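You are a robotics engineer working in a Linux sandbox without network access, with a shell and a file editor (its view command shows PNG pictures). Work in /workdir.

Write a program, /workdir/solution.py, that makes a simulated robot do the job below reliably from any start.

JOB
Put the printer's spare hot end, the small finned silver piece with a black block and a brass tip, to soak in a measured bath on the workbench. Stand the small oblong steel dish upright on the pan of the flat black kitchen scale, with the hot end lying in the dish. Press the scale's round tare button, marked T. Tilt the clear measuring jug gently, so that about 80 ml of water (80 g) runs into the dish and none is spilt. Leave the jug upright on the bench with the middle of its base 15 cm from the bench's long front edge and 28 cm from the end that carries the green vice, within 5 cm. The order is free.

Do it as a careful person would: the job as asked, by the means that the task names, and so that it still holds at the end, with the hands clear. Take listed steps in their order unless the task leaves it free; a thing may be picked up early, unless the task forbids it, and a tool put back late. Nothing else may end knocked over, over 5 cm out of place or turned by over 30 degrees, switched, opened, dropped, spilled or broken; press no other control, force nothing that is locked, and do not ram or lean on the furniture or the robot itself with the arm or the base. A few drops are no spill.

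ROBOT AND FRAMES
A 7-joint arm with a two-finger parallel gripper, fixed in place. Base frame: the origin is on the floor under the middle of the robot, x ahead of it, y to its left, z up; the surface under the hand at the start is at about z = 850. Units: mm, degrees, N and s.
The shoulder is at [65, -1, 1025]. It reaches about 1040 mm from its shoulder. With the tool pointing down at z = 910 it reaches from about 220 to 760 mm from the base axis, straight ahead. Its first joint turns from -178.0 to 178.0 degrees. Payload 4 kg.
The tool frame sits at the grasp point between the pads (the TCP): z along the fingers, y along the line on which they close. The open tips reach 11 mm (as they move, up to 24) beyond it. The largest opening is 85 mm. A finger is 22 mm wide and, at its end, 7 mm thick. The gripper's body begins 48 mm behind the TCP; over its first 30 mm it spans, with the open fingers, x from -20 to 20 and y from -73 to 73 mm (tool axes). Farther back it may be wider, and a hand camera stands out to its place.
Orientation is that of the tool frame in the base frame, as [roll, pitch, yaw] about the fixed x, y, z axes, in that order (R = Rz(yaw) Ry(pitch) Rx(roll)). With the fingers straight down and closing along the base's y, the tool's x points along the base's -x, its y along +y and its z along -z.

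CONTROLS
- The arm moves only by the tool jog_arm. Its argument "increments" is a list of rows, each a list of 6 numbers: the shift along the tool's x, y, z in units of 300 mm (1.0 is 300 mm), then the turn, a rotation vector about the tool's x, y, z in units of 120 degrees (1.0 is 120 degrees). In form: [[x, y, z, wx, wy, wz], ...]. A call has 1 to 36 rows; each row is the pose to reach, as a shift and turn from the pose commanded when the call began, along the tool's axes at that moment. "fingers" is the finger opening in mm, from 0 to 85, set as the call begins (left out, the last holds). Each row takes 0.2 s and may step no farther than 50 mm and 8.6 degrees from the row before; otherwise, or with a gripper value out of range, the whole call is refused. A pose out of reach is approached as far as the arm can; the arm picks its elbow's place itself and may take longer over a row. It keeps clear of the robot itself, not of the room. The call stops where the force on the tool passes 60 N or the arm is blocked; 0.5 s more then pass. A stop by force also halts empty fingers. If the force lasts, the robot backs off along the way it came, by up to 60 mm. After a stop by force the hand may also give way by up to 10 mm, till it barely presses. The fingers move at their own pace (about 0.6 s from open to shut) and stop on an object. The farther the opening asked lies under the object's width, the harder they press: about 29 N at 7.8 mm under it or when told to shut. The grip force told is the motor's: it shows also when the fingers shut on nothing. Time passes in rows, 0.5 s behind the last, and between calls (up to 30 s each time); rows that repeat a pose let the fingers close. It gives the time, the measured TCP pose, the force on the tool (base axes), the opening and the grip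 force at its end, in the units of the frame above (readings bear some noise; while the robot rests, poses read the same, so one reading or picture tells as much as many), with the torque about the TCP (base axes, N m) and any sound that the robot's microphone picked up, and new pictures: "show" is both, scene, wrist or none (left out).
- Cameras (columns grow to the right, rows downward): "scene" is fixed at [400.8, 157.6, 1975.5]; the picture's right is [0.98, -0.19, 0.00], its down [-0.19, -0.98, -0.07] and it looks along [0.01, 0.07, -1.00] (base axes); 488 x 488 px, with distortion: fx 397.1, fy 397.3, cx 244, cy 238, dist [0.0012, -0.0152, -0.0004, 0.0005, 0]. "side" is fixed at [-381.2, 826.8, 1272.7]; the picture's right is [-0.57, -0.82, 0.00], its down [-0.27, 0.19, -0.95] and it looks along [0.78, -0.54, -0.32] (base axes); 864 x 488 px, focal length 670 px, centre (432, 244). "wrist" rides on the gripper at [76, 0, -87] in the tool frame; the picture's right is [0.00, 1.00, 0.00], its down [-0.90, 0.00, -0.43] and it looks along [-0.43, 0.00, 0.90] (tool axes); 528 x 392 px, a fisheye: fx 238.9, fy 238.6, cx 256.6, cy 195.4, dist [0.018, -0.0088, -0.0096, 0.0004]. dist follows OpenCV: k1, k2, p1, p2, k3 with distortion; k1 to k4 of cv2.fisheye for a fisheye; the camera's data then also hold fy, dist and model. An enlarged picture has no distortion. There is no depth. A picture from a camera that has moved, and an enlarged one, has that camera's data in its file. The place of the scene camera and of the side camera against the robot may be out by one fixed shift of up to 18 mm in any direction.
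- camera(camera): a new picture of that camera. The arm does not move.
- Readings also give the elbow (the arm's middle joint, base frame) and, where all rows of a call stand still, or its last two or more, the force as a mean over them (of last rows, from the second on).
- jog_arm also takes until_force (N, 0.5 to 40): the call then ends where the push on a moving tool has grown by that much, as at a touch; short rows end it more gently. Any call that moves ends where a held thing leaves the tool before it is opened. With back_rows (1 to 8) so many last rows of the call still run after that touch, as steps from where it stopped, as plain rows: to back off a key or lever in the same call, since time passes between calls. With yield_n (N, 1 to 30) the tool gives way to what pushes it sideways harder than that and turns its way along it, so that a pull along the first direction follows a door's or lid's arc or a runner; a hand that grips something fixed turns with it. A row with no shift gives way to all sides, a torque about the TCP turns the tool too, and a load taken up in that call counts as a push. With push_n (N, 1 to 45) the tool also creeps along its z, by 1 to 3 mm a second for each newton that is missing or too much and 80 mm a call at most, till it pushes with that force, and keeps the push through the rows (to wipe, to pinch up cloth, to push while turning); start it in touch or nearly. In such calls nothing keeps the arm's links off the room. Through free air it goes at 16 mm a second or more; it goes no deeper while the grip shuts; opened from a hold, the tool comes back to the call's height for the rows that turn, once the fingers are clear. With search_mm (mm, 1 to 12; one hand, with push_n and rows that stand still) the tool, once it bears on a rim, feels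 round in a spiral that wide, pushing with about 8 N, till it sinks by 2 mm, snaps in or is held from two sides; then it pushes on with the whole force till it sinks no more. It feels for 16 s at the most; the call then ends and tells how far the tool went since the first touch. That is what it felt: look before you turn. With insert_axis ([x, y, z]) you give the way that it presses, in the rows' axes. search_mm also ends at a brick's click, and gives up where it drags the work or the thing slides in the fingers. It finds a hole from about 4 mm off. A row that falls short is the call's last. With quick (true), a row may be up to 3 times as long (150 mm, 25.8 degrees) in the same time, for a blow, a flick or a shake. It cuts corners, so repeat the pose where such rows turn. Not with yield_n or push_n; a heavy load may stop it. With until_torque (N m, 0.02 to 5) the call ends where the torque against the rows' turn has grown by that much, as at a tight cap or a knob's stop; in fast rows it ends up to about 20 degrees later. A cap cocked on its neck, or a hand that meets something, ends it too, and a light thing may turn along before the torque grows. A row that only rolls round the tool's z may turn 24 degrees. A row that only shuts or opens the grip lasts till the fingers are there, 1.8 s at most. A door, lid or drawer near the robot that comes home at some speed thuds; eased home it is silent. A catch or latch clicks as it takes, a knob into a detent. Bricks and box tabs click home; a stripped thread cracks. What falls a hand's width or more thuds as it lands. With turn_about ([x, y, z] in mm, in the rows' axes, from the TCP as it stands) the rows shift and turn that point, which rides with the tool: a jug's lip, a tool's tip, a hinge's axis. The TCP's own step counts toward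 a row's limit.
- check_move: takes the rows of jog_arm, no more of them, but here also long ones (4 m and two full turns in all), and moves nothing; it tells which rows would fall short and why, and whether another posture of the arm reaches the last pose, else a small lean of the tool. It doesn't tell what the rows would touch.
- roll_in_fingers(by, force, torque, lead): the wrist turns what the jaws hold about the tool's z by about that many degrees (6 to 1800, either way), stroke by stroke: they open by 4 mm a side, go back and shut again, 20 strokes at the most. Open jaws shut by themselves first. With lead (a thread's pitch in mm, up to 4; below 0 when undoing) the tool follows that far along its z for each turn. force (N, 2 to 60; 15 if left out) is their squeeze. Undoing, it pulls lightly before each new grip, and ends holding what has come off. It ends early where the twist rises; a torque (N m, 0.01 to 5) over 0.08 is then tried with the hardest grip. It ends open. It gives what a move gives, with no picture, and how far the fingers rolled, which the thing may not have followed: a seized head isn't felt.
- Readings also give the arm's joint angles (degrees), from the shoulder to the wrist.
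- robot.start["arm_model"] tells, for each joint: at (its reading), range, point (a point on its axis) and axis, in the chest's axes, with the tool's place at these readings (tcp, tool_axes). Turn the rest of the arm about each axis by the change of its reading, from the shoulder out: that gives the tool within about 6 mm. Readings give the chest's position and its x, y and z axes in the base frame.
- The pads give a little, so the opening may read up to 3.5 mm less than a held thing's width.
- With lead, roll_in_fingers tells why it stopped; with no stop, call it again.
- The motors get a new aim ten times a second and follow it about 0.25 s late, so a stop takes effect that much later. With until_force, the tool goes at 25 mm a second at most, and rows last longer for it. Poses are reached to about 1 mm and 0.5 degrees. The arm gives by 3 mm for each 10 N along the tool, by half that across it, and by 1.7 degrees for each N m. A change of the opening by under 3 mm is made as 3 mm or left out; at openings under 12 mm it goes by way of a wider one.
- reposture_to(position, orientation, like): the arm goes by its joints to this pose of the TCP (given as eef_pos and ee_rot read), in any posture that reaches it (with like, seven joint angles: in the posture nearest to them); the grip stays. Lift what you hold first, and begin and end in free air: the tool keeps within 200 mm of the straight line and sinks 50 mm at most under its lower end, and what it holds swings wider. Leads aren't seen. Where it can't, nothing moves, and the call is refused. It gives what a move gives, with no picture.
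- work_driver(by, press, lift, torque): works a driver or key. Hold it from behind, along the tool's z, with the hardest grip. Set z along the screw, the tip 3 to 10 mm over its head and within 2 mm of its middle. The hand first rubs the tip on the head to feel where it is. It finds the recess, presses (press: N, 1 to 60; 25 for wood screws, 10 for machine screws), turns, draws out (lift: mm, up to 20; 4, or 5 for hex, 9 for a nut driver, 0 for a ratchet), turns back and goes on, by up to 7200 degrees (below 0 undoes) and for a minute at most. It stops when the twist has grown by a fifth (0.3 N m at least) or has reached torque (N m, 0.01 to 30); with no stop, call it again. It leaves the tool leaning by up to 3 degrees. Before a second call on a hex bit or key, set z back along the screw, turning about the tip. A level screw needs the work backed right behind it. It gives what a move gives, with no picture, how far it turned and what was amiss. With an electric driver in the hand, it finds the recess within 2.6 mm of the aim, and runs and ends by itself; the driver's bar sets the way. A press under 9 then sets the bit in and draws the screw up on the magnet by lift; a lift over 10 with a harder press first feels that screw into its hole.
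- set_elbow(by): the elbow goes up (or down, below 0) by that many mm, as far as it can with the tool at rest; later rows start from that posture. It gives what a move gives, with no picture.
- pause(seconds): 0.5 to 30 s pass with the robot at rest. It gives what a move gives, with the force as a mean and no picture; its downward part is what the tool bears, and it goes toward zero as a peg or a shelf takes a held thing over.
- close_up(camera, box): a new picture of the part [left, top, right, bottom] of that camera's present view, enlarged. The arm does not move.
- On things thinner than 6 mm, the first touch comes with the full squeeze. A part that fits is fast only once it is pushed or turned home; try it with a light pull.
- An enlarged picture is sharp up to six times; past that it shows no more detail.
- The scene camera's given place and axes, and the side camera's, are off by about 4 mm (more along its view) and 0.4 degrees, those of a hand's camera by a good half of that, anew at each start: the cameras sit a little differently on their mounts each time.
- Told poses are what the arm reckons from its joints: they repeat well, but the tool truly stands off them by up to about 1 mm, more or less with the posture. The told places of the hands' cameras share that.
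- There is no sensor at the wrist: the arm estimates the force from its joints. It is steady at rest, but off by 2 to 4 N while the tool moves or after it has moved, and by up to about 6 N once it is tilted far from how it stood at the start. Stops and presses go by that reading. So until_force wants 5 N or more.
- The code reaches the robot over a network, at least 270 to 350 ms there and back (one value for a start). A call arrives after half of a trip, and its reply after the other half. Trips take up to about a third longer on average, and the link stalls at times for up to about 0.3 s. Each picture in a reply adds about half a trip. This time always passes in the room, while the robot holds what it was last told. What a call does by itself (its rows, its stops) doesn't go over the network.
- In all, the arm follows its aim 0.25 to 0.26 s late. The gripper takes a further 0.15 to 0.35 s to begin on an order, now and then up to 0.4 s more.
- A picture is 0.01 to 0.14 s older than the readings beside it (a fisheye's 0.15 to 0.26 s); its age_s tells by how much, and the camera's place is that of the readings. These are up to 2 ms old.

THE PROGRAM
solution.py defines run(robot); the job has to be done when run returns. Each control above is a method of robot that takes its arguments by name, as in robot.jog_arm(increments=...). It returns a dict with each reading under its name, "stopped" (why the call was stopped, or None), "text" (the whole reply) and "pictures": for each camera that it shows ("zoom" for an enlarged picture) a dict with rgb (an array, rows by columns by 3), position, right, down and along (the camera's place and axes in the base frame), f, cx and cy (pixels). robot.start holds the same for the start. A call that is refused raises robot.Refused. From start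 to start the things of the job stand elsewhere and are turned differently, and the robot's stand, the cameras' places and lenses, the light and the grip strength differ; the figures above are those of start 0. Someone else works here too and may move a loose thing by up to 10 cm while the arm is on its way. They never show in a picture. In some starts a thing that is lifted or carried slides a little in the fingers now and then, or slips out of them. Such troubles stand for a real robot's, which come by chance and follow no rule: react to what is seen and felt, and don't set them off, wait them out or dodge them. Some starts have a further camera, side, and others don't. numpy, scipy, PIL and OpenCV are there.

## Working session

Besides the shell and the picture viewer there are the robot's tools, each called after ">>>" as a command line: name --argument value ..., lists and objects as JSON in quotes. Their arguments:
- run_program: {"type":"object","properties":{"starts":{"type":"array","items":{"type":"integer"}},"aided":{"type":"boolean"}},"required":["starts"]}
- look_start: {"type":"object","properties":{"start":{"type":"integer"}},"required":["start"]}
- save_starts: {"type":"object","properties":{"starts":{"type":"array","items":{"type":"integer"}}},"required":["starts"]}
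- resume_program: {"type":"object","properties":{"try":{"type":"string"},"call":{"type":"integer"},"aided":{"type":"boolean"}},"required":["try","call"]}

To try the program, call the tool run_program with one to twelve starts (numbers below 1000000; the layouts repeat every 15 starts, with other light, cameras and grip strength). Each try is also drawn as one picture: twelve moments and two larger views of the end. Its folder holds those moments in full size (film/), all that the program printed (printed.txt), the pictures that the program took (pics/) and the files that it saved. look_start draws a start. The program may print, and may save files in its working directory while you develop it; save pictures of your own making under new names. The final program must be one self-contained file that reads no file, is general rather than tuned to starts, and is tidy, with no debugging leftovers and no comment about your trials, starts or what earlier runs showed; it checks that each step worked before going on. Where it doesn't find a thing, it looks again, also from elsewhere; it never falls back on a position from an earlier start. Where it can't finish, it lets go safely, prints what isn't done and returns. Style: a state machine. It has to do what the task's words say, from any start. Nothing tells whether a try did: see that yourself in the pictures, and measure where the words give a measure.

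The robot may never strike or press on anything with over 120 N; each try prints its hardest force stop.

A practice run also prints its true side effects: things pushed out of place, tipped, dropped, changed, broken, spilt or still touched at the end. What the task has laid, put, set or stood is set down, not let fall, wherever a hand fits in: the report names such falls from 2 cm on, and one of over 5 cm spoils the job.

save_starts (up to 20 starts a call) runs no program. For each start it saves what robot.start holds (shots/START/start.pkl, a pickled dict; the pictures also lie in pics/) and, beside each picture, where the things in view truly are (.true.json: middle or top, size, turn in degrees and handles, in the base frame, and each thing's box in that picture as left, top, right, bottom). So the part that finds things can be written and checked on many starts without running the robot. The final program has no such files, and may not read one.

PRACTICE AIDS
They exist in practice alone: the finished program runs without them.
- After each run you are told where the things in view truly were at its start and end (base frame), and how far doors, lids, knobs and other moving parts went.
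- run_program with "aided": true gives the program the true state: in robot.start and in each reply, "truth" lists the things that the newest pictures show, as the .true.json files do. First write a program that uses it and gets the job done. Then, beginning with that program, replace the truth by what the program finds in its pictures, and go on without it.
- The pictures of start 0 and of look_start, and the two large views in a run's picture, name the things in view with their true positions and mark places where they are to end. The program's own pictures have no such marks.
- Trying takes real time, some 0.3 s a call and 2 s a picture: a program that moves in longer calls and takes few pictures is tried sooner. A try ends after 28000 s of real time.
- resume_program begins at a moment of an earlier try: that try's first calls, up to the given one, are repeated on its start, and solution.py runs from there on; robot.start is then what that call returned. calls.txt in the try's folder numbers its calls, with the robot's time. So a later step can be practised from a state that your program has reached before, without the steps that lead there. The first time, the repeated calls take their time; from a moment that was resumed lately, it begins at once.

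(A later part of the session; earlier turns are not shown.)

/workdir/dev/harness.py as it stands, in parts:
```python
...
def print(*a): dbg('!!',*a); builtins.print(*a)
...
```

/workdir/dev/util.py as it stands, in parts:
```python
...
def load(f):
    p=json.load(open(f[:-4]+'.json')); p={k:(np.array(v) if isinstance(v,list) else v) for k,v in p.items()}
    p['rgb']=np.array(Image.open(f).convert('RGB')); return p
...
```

>>> run_program --starts '[100,101,102,103,104,105,106,107,108,109]' --aided false

```text
start 100: the program ran to its end; ended at 434 s after 241 calls; force stops 0; side effects: none; picture: runs/045_start100/film.png
truly, at the start (base frame, mm): spare hot end middle [527.0, 267.0, 861.0], turned -105.0 degrees; steel dish middle [389.0, 216.0, 864.0], turned -23.0 degrees; kitchen scale tare button middle [171.0, 564.0, 869.0], slid to -0.0 (shut 0.0, open 2.0); measuring jug middle [651.0, 226.0, 922.0], turned -45.0 degrees; workbench top [368.0, 382.0, 850.0], turned -135.0 degrees; kitchen scale pan top [206.0, 677.0, 868.0], turned -45.0 degrees; printed gear middle [636.0, 106.0, 854.0], turned -135.0 degrees; nail brush middle [417.0, 332.0, 867.0], turned -53.0 degrees; felt applicator middle [728.0, 92.0, 872.0], turned -125.0 degrees; purple battery cell middle [514.0, 362.0, 859.0], turned -142.0 degrees
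truly, at the end (base frame, mm): spare hot end middle [206.0, 694.0, 883.0], turned -46.0 degrees; steel dish middle [212.0, 689.0, 882.0], turned -45.0 degrees; kitchen scale tare button middle [171.0, 564.0, 869.0], slid to -0.0 (shut 0.0, open 2.0); measuring jug middle [585.0, -33.0, 922.0], turned -46.0 degrees; workbench top [368.0, 382.0, 850.0], turned -135.0 degrees; kitchen scale pan top [206.0, 677.0, 868.0], turned -45.0 degrees; printed gear middle [636.0, 106.0, 854.0], turned -135.0 degrees; small bolt middle [550.0, 187.0, 854.0], turned 65.0 degrees; sponge middle [745.0, 7.0, 866.0]; felt applicator middle [728.0, 92.0, 872.0], turned -125.0 degrees; bed glue tin middle [788.0, 173.0, 860.0], turned -135.0 degrees
truly, parts that move: kitchen scale tare button slides from 0 (shut) to 2 (open) mm: -0 at the start, -0 to 1.5 on the way, -0 at the end; bath dial turns from 0 (shut) to 120 (open) degrees: 0 at the start, 0 to 0 on the way, 0 at the end; dryer dial turns from 0 (shut) to 270 (open) degrees: 0 at the start, 0 to 0 on the way, 0 at the end; hot plate dial turns from 0 (shut) to 220 (open) degrees: 0 at the start, 0 to 0 on the way, 0 at the end; soldering dial turns from 0 (shut) to 220 (open) degrees: 0 at the start, 0 to 0 on the way, 0 at the end; sprung charger contact slides from 0 (shut) to 5 (open) mm: -0 at the start, -0 to -0 on the way, -0 at the end; vice jaw slides from 0 (shut) to 80 (open) mm: -0 at the start, -0 to -0 on the way, -0 at the end
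The job is done.

start 101: the program ran to its end; ended at 436 s after 259 calls; force stops 0; side effects: none; picture: runs/045_start101/film.png
truly, at the start (base frame, mm): spare hot end middle [550.0, 244.0, 861.0], turned 141.0 degrees; steel dish middle [622.0, 304.0, 864.0], turned -139.0 degrees; kitchen scale tare button middle [206.0, 529.0, 869.0], slid to -0.0 (shut 0.0, open 2.0); measuring jug middle [686.0, 191.0, 922.0], turned -45.0 degrees; workbench top [403.0, 347.0, 850.0], turned -135.0 degrees; kitchen scale pan top [241.0, 641.0, 868.0], turned -45.0 degrees; small bolt middle [261.0, 455.0, 854.0], turned -115.0 degrees; small bolt middle [273.0, 492.0, 854.0], turned -5.0 degrees; green circuit board middle [346.0, 467.0, 858.0], turned -135.0 degrees; blue wire end middle [315.0, 535.0, 851.0], turned -120.0 degrees; blue circuit board middle [399.0, 414.0, 858.0], turned -125.0 degrees; kitchen scale middle [228.0, 629.0, 859.0], turned -45.0 degrees; small bolt middle [80.0, 640.0, 854.0], turned -60.0 degrees; nail brush middle [452.0, 297.0, 867.0], turned -53.0 degrees; half printed block middle [385.0, 555.0, 858.0], turned -108.0 degrees
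truly, at the end (base frame, mm): spare hot end middle [238.0, 649.0, 883.0], turned 135.0 degrees; steel dish middle [244.0, 645.0, 882.0], turned -46.0 degrees; kitchen scale tare button middle [206.0, 529.0, 869.0], slid to -0.0 (shut 0.0, open 2.0); measuring jug middle [614.0, -68.0, 922.0], turned -40.0 degrees; workbench top [403.0, 347.0, 850.0], turned -135.0 degrees; kitchen scale pan top [241.0, 641.0, 868.0], turned -45.0 degrees; printed gear middle [672.0, 71.0, 854.0], turned -135.0 degrees; small bolt middle [585.0, 151.0, 854.0], turned 65.0 degrees; sponge middle [781.0, -28.0, 866.0]; felt applicator middle [764.0, 57.0, 872.0], turned -125.0 degrees; bed glue tin middle [824.0, 138.0, 860.0], turned -135.0 degrees
truly, parts that move: kitchen scale tare button slides from 0 (shut) to 2 (open) mm: -0 at the start, -0 to 1.5 on the way, -0 at the end; dryer dial turns from 0 (shut) to 270 (open) degrees: 0 at the start, 0 to 0 on the way, 0 at the end; soldering dial turns from 0 (shut) to 220 (open) degrees: 0 at the start, 0 to 0 on the way, 0 at the end; bath dial turns from 0 (shut) to 120 (open) degrees: 0 at the start, 0 to 0 on the way, 0 at the end; hot plate dial turns from 0 (shut) to 220 (open) degrees: 0 at the start, 0 to 0 on the way, 0 at the end; sprung charger contact slides from 0 (shut) to 5 (open) mm: -0 at the start, -0 to -0 on the way, -0 at the end; vice jaw slides from 0 (shut) to 80 (open) mm: -0 at the start, -0 to -0 on the way, -0 at the end
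The job is done.

start 102: the program ran to its end; ended at 426 s after 238 calls; force stops 0; side effects: none; picture: runs/045_start102/film.png
truly, at the start (base frame, mm): spare hot end middle [525.0, 282.0, 861.0], turned -100.0 degrees; steel dish middle [373.0, 263.0, 864.0], turned -50.0 degrees; kitchen scale tare button middle [171.0, 564.0, 869.0], slid to -0.0 (shut 0.0, open 2.0); measuring jug middle [650.0, 226.0, 922.0], turned -45.0 degrees; workbench top [368.0, 382.0, 850.0], turned -135.0 degrees; kitchen scale pan top [206.0, 677.0, 868.0], turned -45.0 degrees; green circuit board middle [311.0, 502.0, 858.0], turned -135.0 degrees
truly, at the end (base frame, mm): spare hot end middle [203.0, 694.0, 883.0], turned 135.0 degrees; steel dish middle [210.0, 687.0, 882.0], turned -45.0 degrees; kitchen scale tare button middle [171.0, 564.0, 869.0], slid to -0.0 (shut 0.0, open 2.0); measuring jug middle [581.0, -22.0, 922.0], turned -44.0 degrees; workbench top [368.0, 382.0, 850.0], turned -135.0 degrees; kitchen scale pan top [206.0, 677.0, 868.0], turned -45.0 degrees; printed gear middle [636.0, 106.0, 854.0], turned -135.0 degrees; small bolt middle [550.0, 187.0, 854.0], turned 65.0 degrees; sponge middle [745.0, 7.0, 866.0]; felt applicator middle [728.0, 92.0, 872.0], turned -125.0 degrees; bed glue tin middle [788.0, 173.0, 860.0], turned -135.0 degrees
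truly, parts that move: kitchen scale tare button slides from 0 (shut) to 2 (open) mm: -0 at the start, -0 to 1.5 on the way, -0 at the end; dryer dial turns from 0 (shut) to 270 (open) degrees: 0 at the start, 0 to 0 on the way, 0 at the end; hot plate dial turns from 0 (shut) to 220 (open) degrees: 0 at the start, 0 to 0 on the way, 0 at the end; bath dial turns from 0 (shut) to 120 (open) degrees: 0 at the start, 0 to 0 on the way, 0 at the end; soldering dial turns from 0 (shut) to 220 (open) degrees: 0 at the start, 0 to 0 on the way, 0 at the end; sprung charger contact slides from 0 (shut) to 5 (open) mm: -0 at the start, -0 to -0 on the way, -0 at the end; vice jaw slides from 0 (shut) to 80 (open) mm: -0 at the start, -0 to -0 on the way, -0 at the end
The job is done.

start 103: the program ran to its end; ended at 463 s after 266 calls; force stops 0; side effects: none; picture: runs/045_start103/film.png
truly, at the start (base frame, mm): spare hot end middle [562.0, 232.0, 861.0], turned -105.0 degrees; steel dish middle [466.0, 121.0, 864.0], turned 171.0 degrees; kitchen scale tare button middle [206.0, 529.0, 869.0], slid to -0.0 (shut 0.0, open 2.0); measuring jug middle [686.0, 191.0, 922.0], turned -45.0 degrees; workbench top [403.0, 347.0, 850.0], turned -135.0 degrees; kitchen scale pan top [241.0, 641.0, 868.0], turned -45.0 degrees; nail brush middle [452.0, 297.0, 867.0], turned -53.0 degrees; blue circuit board middle [399.0, 414.0, 858.0], turned -125.0 degrees; green circuit board middle [346.0, 467.0, 858.0], turned -135.0 degrees; green battery cell middle [514.0, 362.0, 859.0], turned -130.0 degrees; purple battery cell middle [549.0, 327.0, 859.0], turned -142.0 degrees; small bolt middle [273.0, 492.0, 854.0], turned -5.0 degrees; cordless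 soldering iron middle [545.0, 559.0, 1029.0], turned -135.0 degrees; solder wire dispenser middle [494.0, 419.0, 858.0], turned -132.0 degrees; small bolt middle [585.0, 151.0, 854.0], turned 65.0 degrees
truly, at the end (base frame, mm): spare hot end middle [239.0, 652.0, 883.0], turned -45.0 degrees; steel dish middle [245.0, 648.0, 882.0], turned -44.0 degrees; kitchen scale tare button middle [206.0, 529.0, 869.0], slid to -0.0 (shut 0.0, open 2.0); measuring jug middle [615.0, -67.0, 922.0], turned -45.0 degrees; workbench top [403.0, 347.0, 850.0], turned -135.0 degrees; kitchen scale pan top [241.0, 641.0, 868.0], turned -45.0 degrees; printed gear middle [672.0, 71.0, 854.0], turned -135.0 degrees; small bolt middle [585.0, 151.0, 854.0], turned 65.0 degrees; sponge middle [781.0, -28.0, 866.0]; felt applicator middle [764.0, 57.0, 872.0], turned -125.0 degrees; bed glue tin middle [824.0, 138.0, 860.0], turned -135.0 degrees
truly, parts that move: kitchen scale tare button slides from 0 (shut) to 2 (open) mm: -0 at the start, -0 to 1.5 on the way, -0 at the end; bath dial turns from 0 (shut) to 120 (open) degrees: 0 at the start, 0 to 0 on the way, 0 at the end; soldering dial turns from 0 (shut) to 220 (open) degrees: 0 at the start, 0 to 0 on the way, 0 at the end; dryer dial turns from 0 (shut) to 270 (open) degrees: 0 at the start, 0 to 0 on the way, 0 at the end; hot plate dial turns from 0 (shut) to 220 (open) degrees: 0 at the start, 0 to 0 on the way, 0 at the end; vice jaw slides from 0 (shut) to 80 (open) mm: -0 at the start, -0 to -0 on the way, -0 at the end
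The job is done.

start 104: the program ran to its end; ended at 579 s after 324 calls; force stops 0; side effects: none; picture: runs/045_start104/film.png
truly, at the start (base frame, mm): spare hot end middle [536.0, 231.0, 861.0], turned -149.0 degrees; steel dish middle [622.0, 304.0, 864.0], turned -139.0 degrees; kitchen scale tare button middle [206.0, 529.0, 869.0], slid to -0.0 (shut 0.0, open 2.0); measuring jug middle [686.0, 191.0, 922.0], turned -45.0 degrees; workbench top [403.0, 347.0, 850.0], turned -135.0 degrees; kitchen scale pan top [241.0, 641.0, 868.0], turned -45.0 degrees; nail brush middle [452.0, 297.0, 867.0], turned -53.0 degrees; red wire end middle [381.0, 347.0, 851.0], turned -75.0 degrees; blue circuit board middle [399.0, 414.0, 858.0], turned -125.0 degrees; green battery cell middle [514.0, 362.0, 859.0], turned -130.0 degrees; purple battery cell middle [549.0, 327.0, 859.0], turned -142.0 degrees; green circuit board middle [346.0, 467.0, 858.0], turned -135.0 degrees; small bolt middle [261.0, 455.0, 854.0], turned -115.0 degrees; solder wire dispenser middle [494.0, 419.0, 858.0], turned -132.0 degrees
truly, at the end (base frame, mm): spare hot end middle [240.0, 656.0, 883.0], turned -44.0 degrees; steel dish middle [246.0, 650.0, 882.0], turned -45.0 degrees; kitchen scale tare button middle [206.0, 529.0, 869.0], slid to -0.0 (shut 0.0, open 2.0); measuring jug middle [618.0, -65.0, 922.0], turned -45.0 degrees; workbench top [403.0, 347.0, 850.0], turned -135.0 degrees; kitchen scale pan top [241.0, 641.0, 868.0], turned -45.0 degrees; printed gear middle [672.0, 71.0, 854.0], turned -135.0 degrees; small bolt middle [585.0, 151.0, 854.0], turned 65.0 degrees; sponge middle [781.0, -28.0, 866.0]; felt applicator middle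 [764.0, 57.0, 872.0], turned -125.0 degrees; bed glue tin middle [824.0, 138.0, 860.0], turned -135.0 degrees
truly, parts that move: kitchen scale tare button slides from 0 (shut) to 2 (open) mm: -0 at the start, -0 to 1.4 on the way, -0 at the end; bath dial turns from 0 (shut) to 120 (open) degrees: 0 at the start, 0 to 0 on the way, 0 at the end; soldering dial turns from 0 (shut) to 220 (open) degrees: 0 at the start, 0 to 0 on the way, 0 at the end; dryer dial turns from 0 (shut) to 270 (open) degrees: 0 at the start, 0 to 0 on the way, 0 at the end; hot plate dial turns from 0 (shut) to 220 (open) degrees: 0 at the start, 0 to 0 on the way, 0 at the end; sprung charger contact slides from 0 (shut) to 5 (open) mm: -0 at the start, -0 to -0 on the way, -0 at the end; vice jaw slides from 0 (shut) to 80 (open) mm: -0 at the start, -0 to -0 on the way, -0 at the end
pour: the jug has slid too far in the fingers
The job is done.

start 105: the program ran to its end; ended at 442 s after 238 calls; force stops 0; side effects: none; picture: runs/045_start105/film.png
truly, at the start (base frame, mm): spare hot end middle [525.0, 240.0, 861.0], turned -136.0 degrees; steel dish middle [622.0, 304.0, 864.0], turned -139.0 degrees; kitchen scale tare button middle [206.0, 529.0, 869.0], slid to -0.0 (shut 0.0, open 2.0); measuring jug middle [686.0, 191.0, 922.0], turned -45.0 degrees; workbench top [403.0, 347.0, 850.0], turned -135.0 degrees; kitchen scale pan top [241.0, 641.0, 868.0], turned -45.0 degrees; nail brush middle [452.0, 297.0, 867.0], turned -53.0 degrees; purple battery cell middle [549.0, 327.0, 859.0], turned -142.0 degrees; green battery cell middle [514.0, 362.0, 859.0], turned -130.0 degrees; printed gear middle [672.0, 71.0, 854.0], turned -135.0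 degrees; blue circuit board middle [399.0, 414.0, 858.0], turned -125.0 degrees
truly, at the end (base frame, mm): spare hot end middle [246.0, 654.0, 883.0], turned -45.0 degrees; steel dish middle [251.0, 648.0, 882.0], turned -45.0 degrees; kitchen scale tare button middle [206.0, 529.0, 869.0], slid to -0.0 (shut 0.0, open 2.0); measuring jug middle [620.0, -72.0, 922.0], turned -46.0 degrees; workbench top [403.0, 347.0, 850.0], turned -135.0 degrees; kitchen scale pan top [241.0, 641.0, 868.0], turned -45.0 degrees; printed gear middle [672.0, 71.0, 854.0], turned -135.0 degrees; small bolt middle [585.0, 151.0, 854.0], turned 65.0 degrees; sponge middle [781.0, -28.0, 866.0]; felt applicator middle [764.0, 57.0, 872.0], turned -125.0 degrees; bed glue tin middle [824.0, 138.0, 860.0], turned -135.0 degrees
truly, parts that move: kitchen scale tare button slides from 0 (shut) to 2 (open) mm: -0 at the start, -0 to 1.5 on the way, -0 at the end; bath dial turns from 0 (shut) to 120 (open) degrees: 0 at the start, 0 to 0 on the way, 0 at the end; soldering dial turns from 0 (shut) to 220 (open) degrees: 0 at the start, 0 to 0 on the way, 0 at the end; dryer dial turns from 0 (shut) to 270 (open) degrees: 0 at the start, 0 to 0 on the way, 0 at the end; hot plate dial turns from 0 (shut) to 220 (open) degrees: 0 at the start, 0 to 0 on the way, 0 at the end; sprung charger contact slides from 0 (shut) to 5 (open) mm: -0 at the start, -0 to -0 on the way, -0 at the end; vice jaw slides from 0 (shut) to 80 (open) mm: -0 at the start, -0 to -0 on the way, -0 at the end
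lay hot end: the hand did not get where it was sent (stopped in row 14: the held thing left the tool; the commanded pose is now the measured one)
The job is done.

start 106: the program ran to its end; ended at 470 s after 277 calls; force stops 0; side effects: none; picture: runs/045_start106/film.png
truly, at the start (base frame, mm): spare hot end middle [512.0, 272.0, 861.0], turned 176.0 degrees; steel dish middle [587.0, 340.0, 864.0], turned -139.0 degrees; kitchen scale tare button middle [171.0, 564.0, 869.0], slid to -0.0 (shut 0.0, open 2.0); measuring jug middle [650.0, 226.0, 922.0], turned -45.0 degrees; workbench top [368.0, 382.0, 850.0], turned -135.0 degrees; kitchen scale pan top [206.0, 677.0, 868.0], turned -45.0 degrees; red wire end middle [346.0, 383.0, 851.0], turned -75.0 degrees; nail brush middle [417.0, 332.0, 867.0], turned -53.0 degrees; blue circuit board middle [364.0, 449.0, 858.0], turned -125.0 degrees; green circuit board middle [311.0, 502.0, 858.0], turned -135.0 degrees; small bolt middle [226.0, 490.0, 854.0], turned -115.0 degrees; green battery cell middle [479.0, 397.0, 859.0], turned -130.0 degrees; small bolt middle [237.0, 527.0, 854.0], turned -5.0 degrees; solder wire dispenser middle [458.0, 454.0, 858.0], turned -132.0 degrees; purple battery cell middle [514.0, 362.0, 859.0], turned -142.0 degrees; blue wire end middle [280.0, 570.0, 851.0], turned -120.0 degrees
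truly, at the end (base frame, mm): spare hot end middle [209.0, 688.0, 883.0], turned -45.0 degrees; steel dish middle [212.0, 683.0, 882.0], turned -46.0 degrees; kitchen scale tare button middle [171.0, 564.0, 869.0], slid to -0.0 (shut 0.0, open 2.0); measuring jug middle [580.0, -36.0, 922.0], turned -42.0 degrees; workbench top [368.0, 382.0, 850.0], turned -135.0 degrees; kitchen scale pan top [206.0, 677.0, 868.0], turned -45.0 degrees; printed gear middle [636.0, 106.0, 854.0], turned -135.0 degrees; sponge middle [745.0, 7.0, 866.0]; small bolt middle [550.0, 187.0, 854.0], turned 65.0 degrees; felt applicator middle [728.0, 92.0, 872.0], turned -125.0 degrees; bed glue tin middle [788.0, 173.0, 860.0], turned -135.0 degrees
truly, parts that move: kitchen scale tare button slides from 0 (shut) to 2 (open) mm: -0 at the start, -0 to 1.5 on the way, -0 at the end; dryer dial turns from 0 (shut) to 270 (open) degrees: 0 at the start, 0 to 0 on the way, 0 at the end; bath dial turns from 0 (shut) to 120 (open) degrees: 0 at the start, 0 to 0 on the way, 0 at the end; hot plate dial turns from 0 (shut) to 220 (open) degrees: 0 at the start, 0 to 0 on the way, 0 at the end; soldering dial turns from 0 (shut) to 220 (open) degrees: 0 at the start, 0 to 0 on the way, 0 at the end; sprung charger contact slides from 0 (shut) to 5 (open) mm: -0 at the start, -0 to -0 on the way, -0 at the end; vice jaw slides from 0 (shut) to 80 (open) mm: -0 at the start, -0 to -0 on the way, -0 at the end
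The job is done.

start 107: the program ran to its end; ended at 450 s after 261 calls; force stops 0; side effects: none; picture: runs/045_start107/film.png
truly, at the start (base frame, mm): spare hot end middle [605.0, 237.0, 861.0], turned -155.0 degrees; steel dish middle [693.0, 304.0, 864.0], turned -139.0 degrees; kitchen scale tare button middle [277.0, 529.0, 869.0], slid to -0.0 (shut 0.0, open 2.0); measuring jug middle [757.0, 191.0, 922.0], turned -45.0 degrees; workbench top [474.0, 347.0, 850.0], turned -135.0 degrees; kitchen scale pan top [312.0, 641.0, 868.0], turned -45.0 degrees; nail brush middle [523.0, 297.0, 867.0], turned -53.0 degrees; small bolt middle [656.0, 151.0, 854.0], turned 65.0 degrees; purple battery cell middle [620.0, 327.0, 859.0], turned -142.0 degrees; green battery cell middle [585.0, 362.0, 859.0], turned -130.0 degrees; blue circuit board middle [470.0, 414.0, 858.0], turned -125.0 degrees
truly, at the end (base frame, mm): spare hot end middle [310.0, 659.0, 883.0], turned -45.0 degrees; steel dish middle [317.0, 651.0, 882.0], turned -45.0 degrees; kitchen scale tare button middle [277.0, 529.0, 869.0], slid to -0.0 (shut 0.0, open 2.0); measuring jug middle [687.0, -62.0, 922.0], turned -44.0 degrees; workbench top [474.0, 347.0, 850.0], turned -135.0 degrees; kitchen scale pan top [312.0, 641.0, 868.0], turned -45.0 degrees; printed gear middle [742.0, 71.0, 854.0], turned -135.0 degrees; small bolt middle [656.0, 151.0, 854.0], turned 65.0 degrees; felt applicator middle [834.0, 57.0, 872.0], turned -125.0 degrees; sponge middle [851.0, -28.0, 866.0]; nail brush middle [523.0, 297.0, 867.0], turned -53.0 degrees
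truly, parts that move: kitchen scale tare button slides from 0 (shut) to 2 (open) mm: -0 at the start, -0 to 1.5 on the way, -0 at the end; dryer dial turns from 0 (shut) to 270 (open) degrees: 0 at the start, 0 to 0 on the way, 0 at the end; bath dial turns from 0 (shut) to 120 (open) degrees: 0 at the start, 0 to 0 on the way, 0 at the end; hot plate dial turns from 0 (shut) to 220 (open) degrees: 0 at the start, 0 to 0 on the way, 0 at the end; soldering dial turns from 0 (shut) to 220 (open) degrees: 0 at the start, 0 to 0 on the way, 0 at the end; sprung charger contact slides from 0 (shut) to 5 (open) mm: -0 at the start, -0 to -0 on the way, -0 at the end; dryer lid turns from 0 (shut) to 100 (open) degrees: -0 at the start, -0 to -0 on the way, -0 at the end; vice jaw slides from 0 (shut) to 80 (open) mm: -0 at the start, -0 to -0 on the way, -0 at the end
The job is done.

start 108: the program ran to its end; ended at 484 s after 260 calls; force stops 0; side effects: none; picture: runs/045_start108/film.png
truly, at the start (base frame, mm): spare hot end middle [597.0, 267.0, 861.0], turned -105.0 degrees; steel dish middle [482.0, 190.0, 864.0], turned 9.0 degrees; kitchen scale tare button middle [242.0, 564.0, 869.0], slid to -0.0 (shut 0.0, open 2.0); measuring jug middle [721.0, 226.0, 922.0], turned -45.0 degrees; workbench top [438.0, 382.0, 850.0], turned -135.0 degrees; kitchen scale pan top [276.0, 677.0, 868.0], turned -45.0 degrees
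truly, at the end (base frame, mm): spare hot end middle [280.0, 690.0, 883.0], turned 133.0 degrees; steel dish middle [286.0, 684.0, 882.0], turned 135.0 degrees; kitchen scale tare button middle [242.0, 564.0, 869.0], slid to -0.0 (shut 0.0, open 2.0); measuring jug middle [651.0, -33.0, 922.0], turned -44.0 degrees; workbench top [438.0, 382.0, 850.0], turned -135.0 degrees; kitchen scale pan top [276.0, 677.0, 868.0], turned -45.0 degrees; printed gear middle [707.0, 106.0, 854.0], turned -135.0 degrees; small bolt middle [620.0, 187.0, 854.0], turned 65.0 degrees; sponge middle [816.0, 7.0, 866.0]; felt applicator middle [799.0, 92.0, 872.0], turned -125.0 degrees
truly, parts that move: kitchen scale tare button slides from 0 (shut) to 2 (open) mm: -0 at the start, -0 to 1.5 on the way, -0 at the end; soldering dial turns from 0 (shut) to 220 (open) degrees: 0 at the start, 0 to 0 on the way, 0 at the end; dryer dial turns from 0 (shut) to 270 (open) degrees: 0 at the start, 0 to 0 on the way, 0 at the end; bath dial turns from 0 (shut) to 120 (open) degrees: 0 at the start, 0 to 0 on the way, 0 at the end; hot plate dial turns from 0 (shut) to 220 (open) degrees: 0 at the start, 0 to 0 on the way, 0 at the end; sprung charger contact slides from 0 (shut) to 5 (open) mm: -0 at the start, -0 to -0 on the way, -0 at the end; vice jaw slides from 0 (shut) to 80 (open) mm: -0 at the start, -0 to -0 on the way, -0 at the end
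lay hot end: the hand did not get where it was sent (stopped in row 8: the held thing left the tool; the commanded pose is now the measured one)
lay hot end: the hand did not get where it was sent (stopped in row 9: the held thing left the tool; the commanded pose is now the measured one)
The job is done.

start 109: the program ran to its end; ended at 407 s after 215 calls; force stops 0; side effects: none; picture: runs/045_start109/film.png
truly, at the start (base frame, mm): spare hot end middle [633.0, 232.0, 861.0], turned -105.0 degrees; steel dish middle [555.0, 138.0, 864.0], turned 164.0 degrees; kitchen scale tare button middle [277.0, 529.0, 869.0], slid to -0.0 (shut 0.0, open 2.0); measuring jug middle [757.0, 191.0, 922.0], turned -45.0 degrees; workbench top [474.0, 347.0, 850.0], turned -135.0 degrees; kitchen scale pan top [312.0, 641.0, 868.0], turned -45.0 degrees; green circuit board middle [417.0, 467.0, 858.0], turned -135.0 degrees; kitchen scale middle [299.0, 629.0, 859.0], turned -45.0 degrees; small bolt middle [151.0, 640.0, 854.0], turned -60.0 degrees; blue circuit board middle [470.0, 414.0, 858.0], turned -125.0 degrees; paste dabber middle [203.0, 702.0, 875.0], turned -115.0 degrees; half printed block middle [456.0, 555.0, 858.0], turned -108.0 degrees; hot plate dial middle [459.0, 623.0, 880.0], turned to 0.0 degrees (shut 0.0, open 220.0); sanding block middle [141.0, 742.0, 865.0], turned -135.0 degrees; dryer dial middle [230.0, 767.0, 892.0], turned to 0.0 degrees (shut 0.0, open 270.0); nail brush middle [523.0, 297.0, 867.0], turned -53.0 degrees
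truly, at the end (base frame, mm): spare hot end middle [317.0, 653.0, 883.0], turned -45.0 degrees; steel dish middle [321.0, 648.0, 882.0], turned -45.0 degrees; kitchen scale tare button middle [277.0, 529.0, 869.0], slid to -0.0 (shut 0.0, open 2.0); measuring jug middle [692.0, -69.0, 922.0], turned -44.0 degrees; workbench top [474.0, 347.0, 850.0], turned -135.0 degrees; kitchen scale pan top [312.0, 641.0, 868.0], turned -45.0 degrees; printed gear middle [742.0, 71.0, 854.0], turned -135.0 degrees; small bolt middle [656.0, 151.0, 854.0], turned 65.0 degrees; felt applicator middle [834.0, 57.0, 872.0], turned -125.0 degrees; sponge middle [851.0, -28.0, 866.0]; nail brush middle [523.0, 297.0, 867.0], turned -53.0 degrees
truly, parts that move: kitchen scale tare button slides from 0 (shut) to 2 (open) mm: -0 at the start, -0 to 1.5 on the way, -0 at the end; hot plate dial turns from 0 (shut) to 220 (open) degrees: 0 at the start, 0 to 0 on the way, 0 at the end; dryer dial turns from 0 (shut) to 270 (open) degrees: 0 at the start, 0 to 0 on the way, 0 at the end; soldering dial turns from 0 (shut) to 220 (open) degrees: 0 at the start, 0 to 0 on the way, 0 at the end; bath dial turns from 0 (shut) to 120 (open) degrees: 0 at the start, 0 to 0 on the way, 0 at the end; sprung charger contact slides from 0 (shut) to 5 (open) mm: -0 at the start, -0 to -0 on the way, -0 at the end; vice jaw slides from 0 (shut) to 80 (open) mm: -0 at the start, -0 to -0 on the way, -0 at the end
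The job is done.
```

```bash
cd /workdir/runs/045_start100; ls; ls film; ls pics | tail -14; tail -25 calls.txt | cut -c1-200; cat /workdir/dev/t26.py
```

```text
calls.txt
film
film.png
pics
printed.txt
solution.py
00_0s.png
01_21s.png
02_42s.png
03_73s.png
04_98s.png
05_120s.png
06_155s.png
07_186s.png
08_240s.png
09_303s.png
10_356s.png
11_434s.png
259_zoom.json
259_zoom.png
263_zoom.json
263_zoom.png
272_zoom.json
272_zoom.png
274_zoom.json
274_zoom.png
276_zoom.json
276_zoom.png
277_zoom.json
277_zoom.png
279_zoom.json
279_zoom.png
217 383.2 s close_up
218 385.1 s jog_arm
219 385.4 s close_up
220 387.3 s jog_arm
221 387.6 s close_up
222 389.6 s jog_arm
223 389.9 s close_up
224 398.9 s jog_arm
225 400.2 s jog_arm
226 400.5 s close_up
227 402.2 s jog_arm
228 405.8 s jog_arm
229 408.8 s jog_arm
230 410.4 s jog_arm
231 411.9 s jog_arm
232 413.2 s jog_arm
233 421.2 s jog_arm
234 421.6 s close_up
235 424.2 s jog_arm
236 424.5 s close_up
237 426.3 s jog_arm
238 426.6 s close_up
239 427.2 s close_up
240 433.8 s jog_arm
241 434.2 s close_up
from lg import *
import glob
exec(open('pure.py').read())
ims=[];lab=[]
for d in sum([sorted(glob.glob('/workdir/runs/'+a+'*')) for a in sys.argv[1:]],[]):
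    r=d.split('/')[-1]; L=log(r); e=[e for e in L if 'AFTER' in e['tag']]
    if not e:
        k=[i for i,e in enumerate(L) if 'set_jug' in e['tag']]
        if not k: continue
        e=[e for e in L[k[-1]:] if e['tag'].endswith('look_for')]
    if not e: continue
    e=e[0]; s=e['poses']['scale']; v=plane_view(e['pic'],(point_of(s,[20,10,18]),s[1]),115,115,2.2); ims.append(255*(v/255.)**0.7); lab.append(r)
sheet(ims,'m0.png',min(4,len(ims)),480,lab)
```

View /workdir/runs/045_start108/film.png

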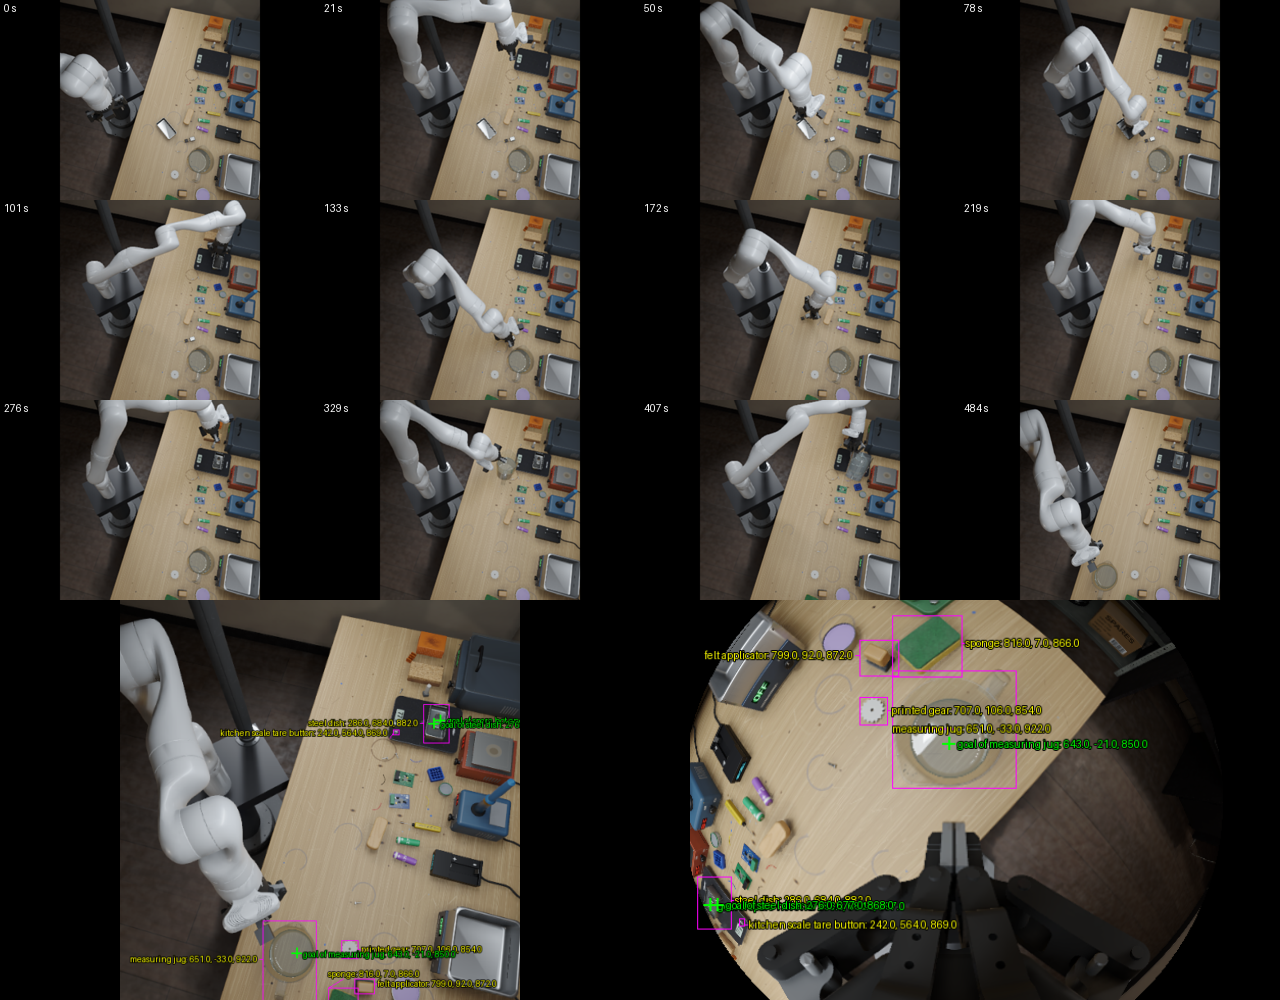

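```bash
cd /workdir/dev; cat > fin.py <<'EOF'
import sys,glob,json,re
import numpy as np, cv2
from PIL import Image, ImageDraw
ims=[]
for d in sum([sorted(glob.glob('/workdir/runs/'+a+'*')) for a in sys.argv[1:]],[]):
    fs=sorted(glob.glob(d+'/pics/*_zoom.png'),key=lambda f:int(f.split('/')[-1].split('_')[0]))
    # last pictures taken high over the scale
    c=[]
    for f in fs[::-1][:10]:
        j=json.load(open(f[:-4]+'.json'))
        if j['position'][1]>400 and j['position'][2]>1150: c.append((f,j['f']))
    wide=min(c,key=lambda x:x[1])[0]; 
    im=Image.open(wide).convert('RGB').resize((480,480)); 
    im=Image.fromarray((255*(np.asarray(im)/255.)**0.7).astype(np.uint8))
    ImageDraw.Draw(im).text((4,4),d.split('/')[-1],fill=(255,255,0)); ims.append(im)
n=4; rows=(len(ims)+n-1)//n
S=Image.new('RGB',(480*n,480*rows))
for i,im in enumerate(ims): S.paste(im,(480*(i%n),480*(i//n)))
S.save('m0.png')
EOF
python3 fin.py 045
python3 - <<'EOF'
import numpy as np
rows={100:((368,382),(585,-33),-46),101:((403,347),(614,-68),-40),102:((368,382),(581,-22),-44),103:((403,347),(615,-67),-45),104:((403,347),(618,-65),-45),105:((403,347),(620,-72),-46),106:((368,382),(580,-36),-42),107:((474,347),(687,-62),-44),108:((438,382),(651,-33),-44),109:((474,347),(692,-69),-44)}
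u=np.array([.7071,-.7071]);v=np.array([.7071,.7071])
for k,(b,j,a) in rows.items():
    g=np.array(b)+430*u-140*v; base=np.array(j)-13.5*np.array([np.cos(np.radians(a)),np.sin(np.radians(a))])
    print(k, round(float(np.linalg.norm(base-g)),1))
EOF
```

```text
100 3.4
101 5.5
102 8.6
103 3.0
104 0.7
105 6.7
106 6.7
107 3.9
108 3.1
109 4.8
```

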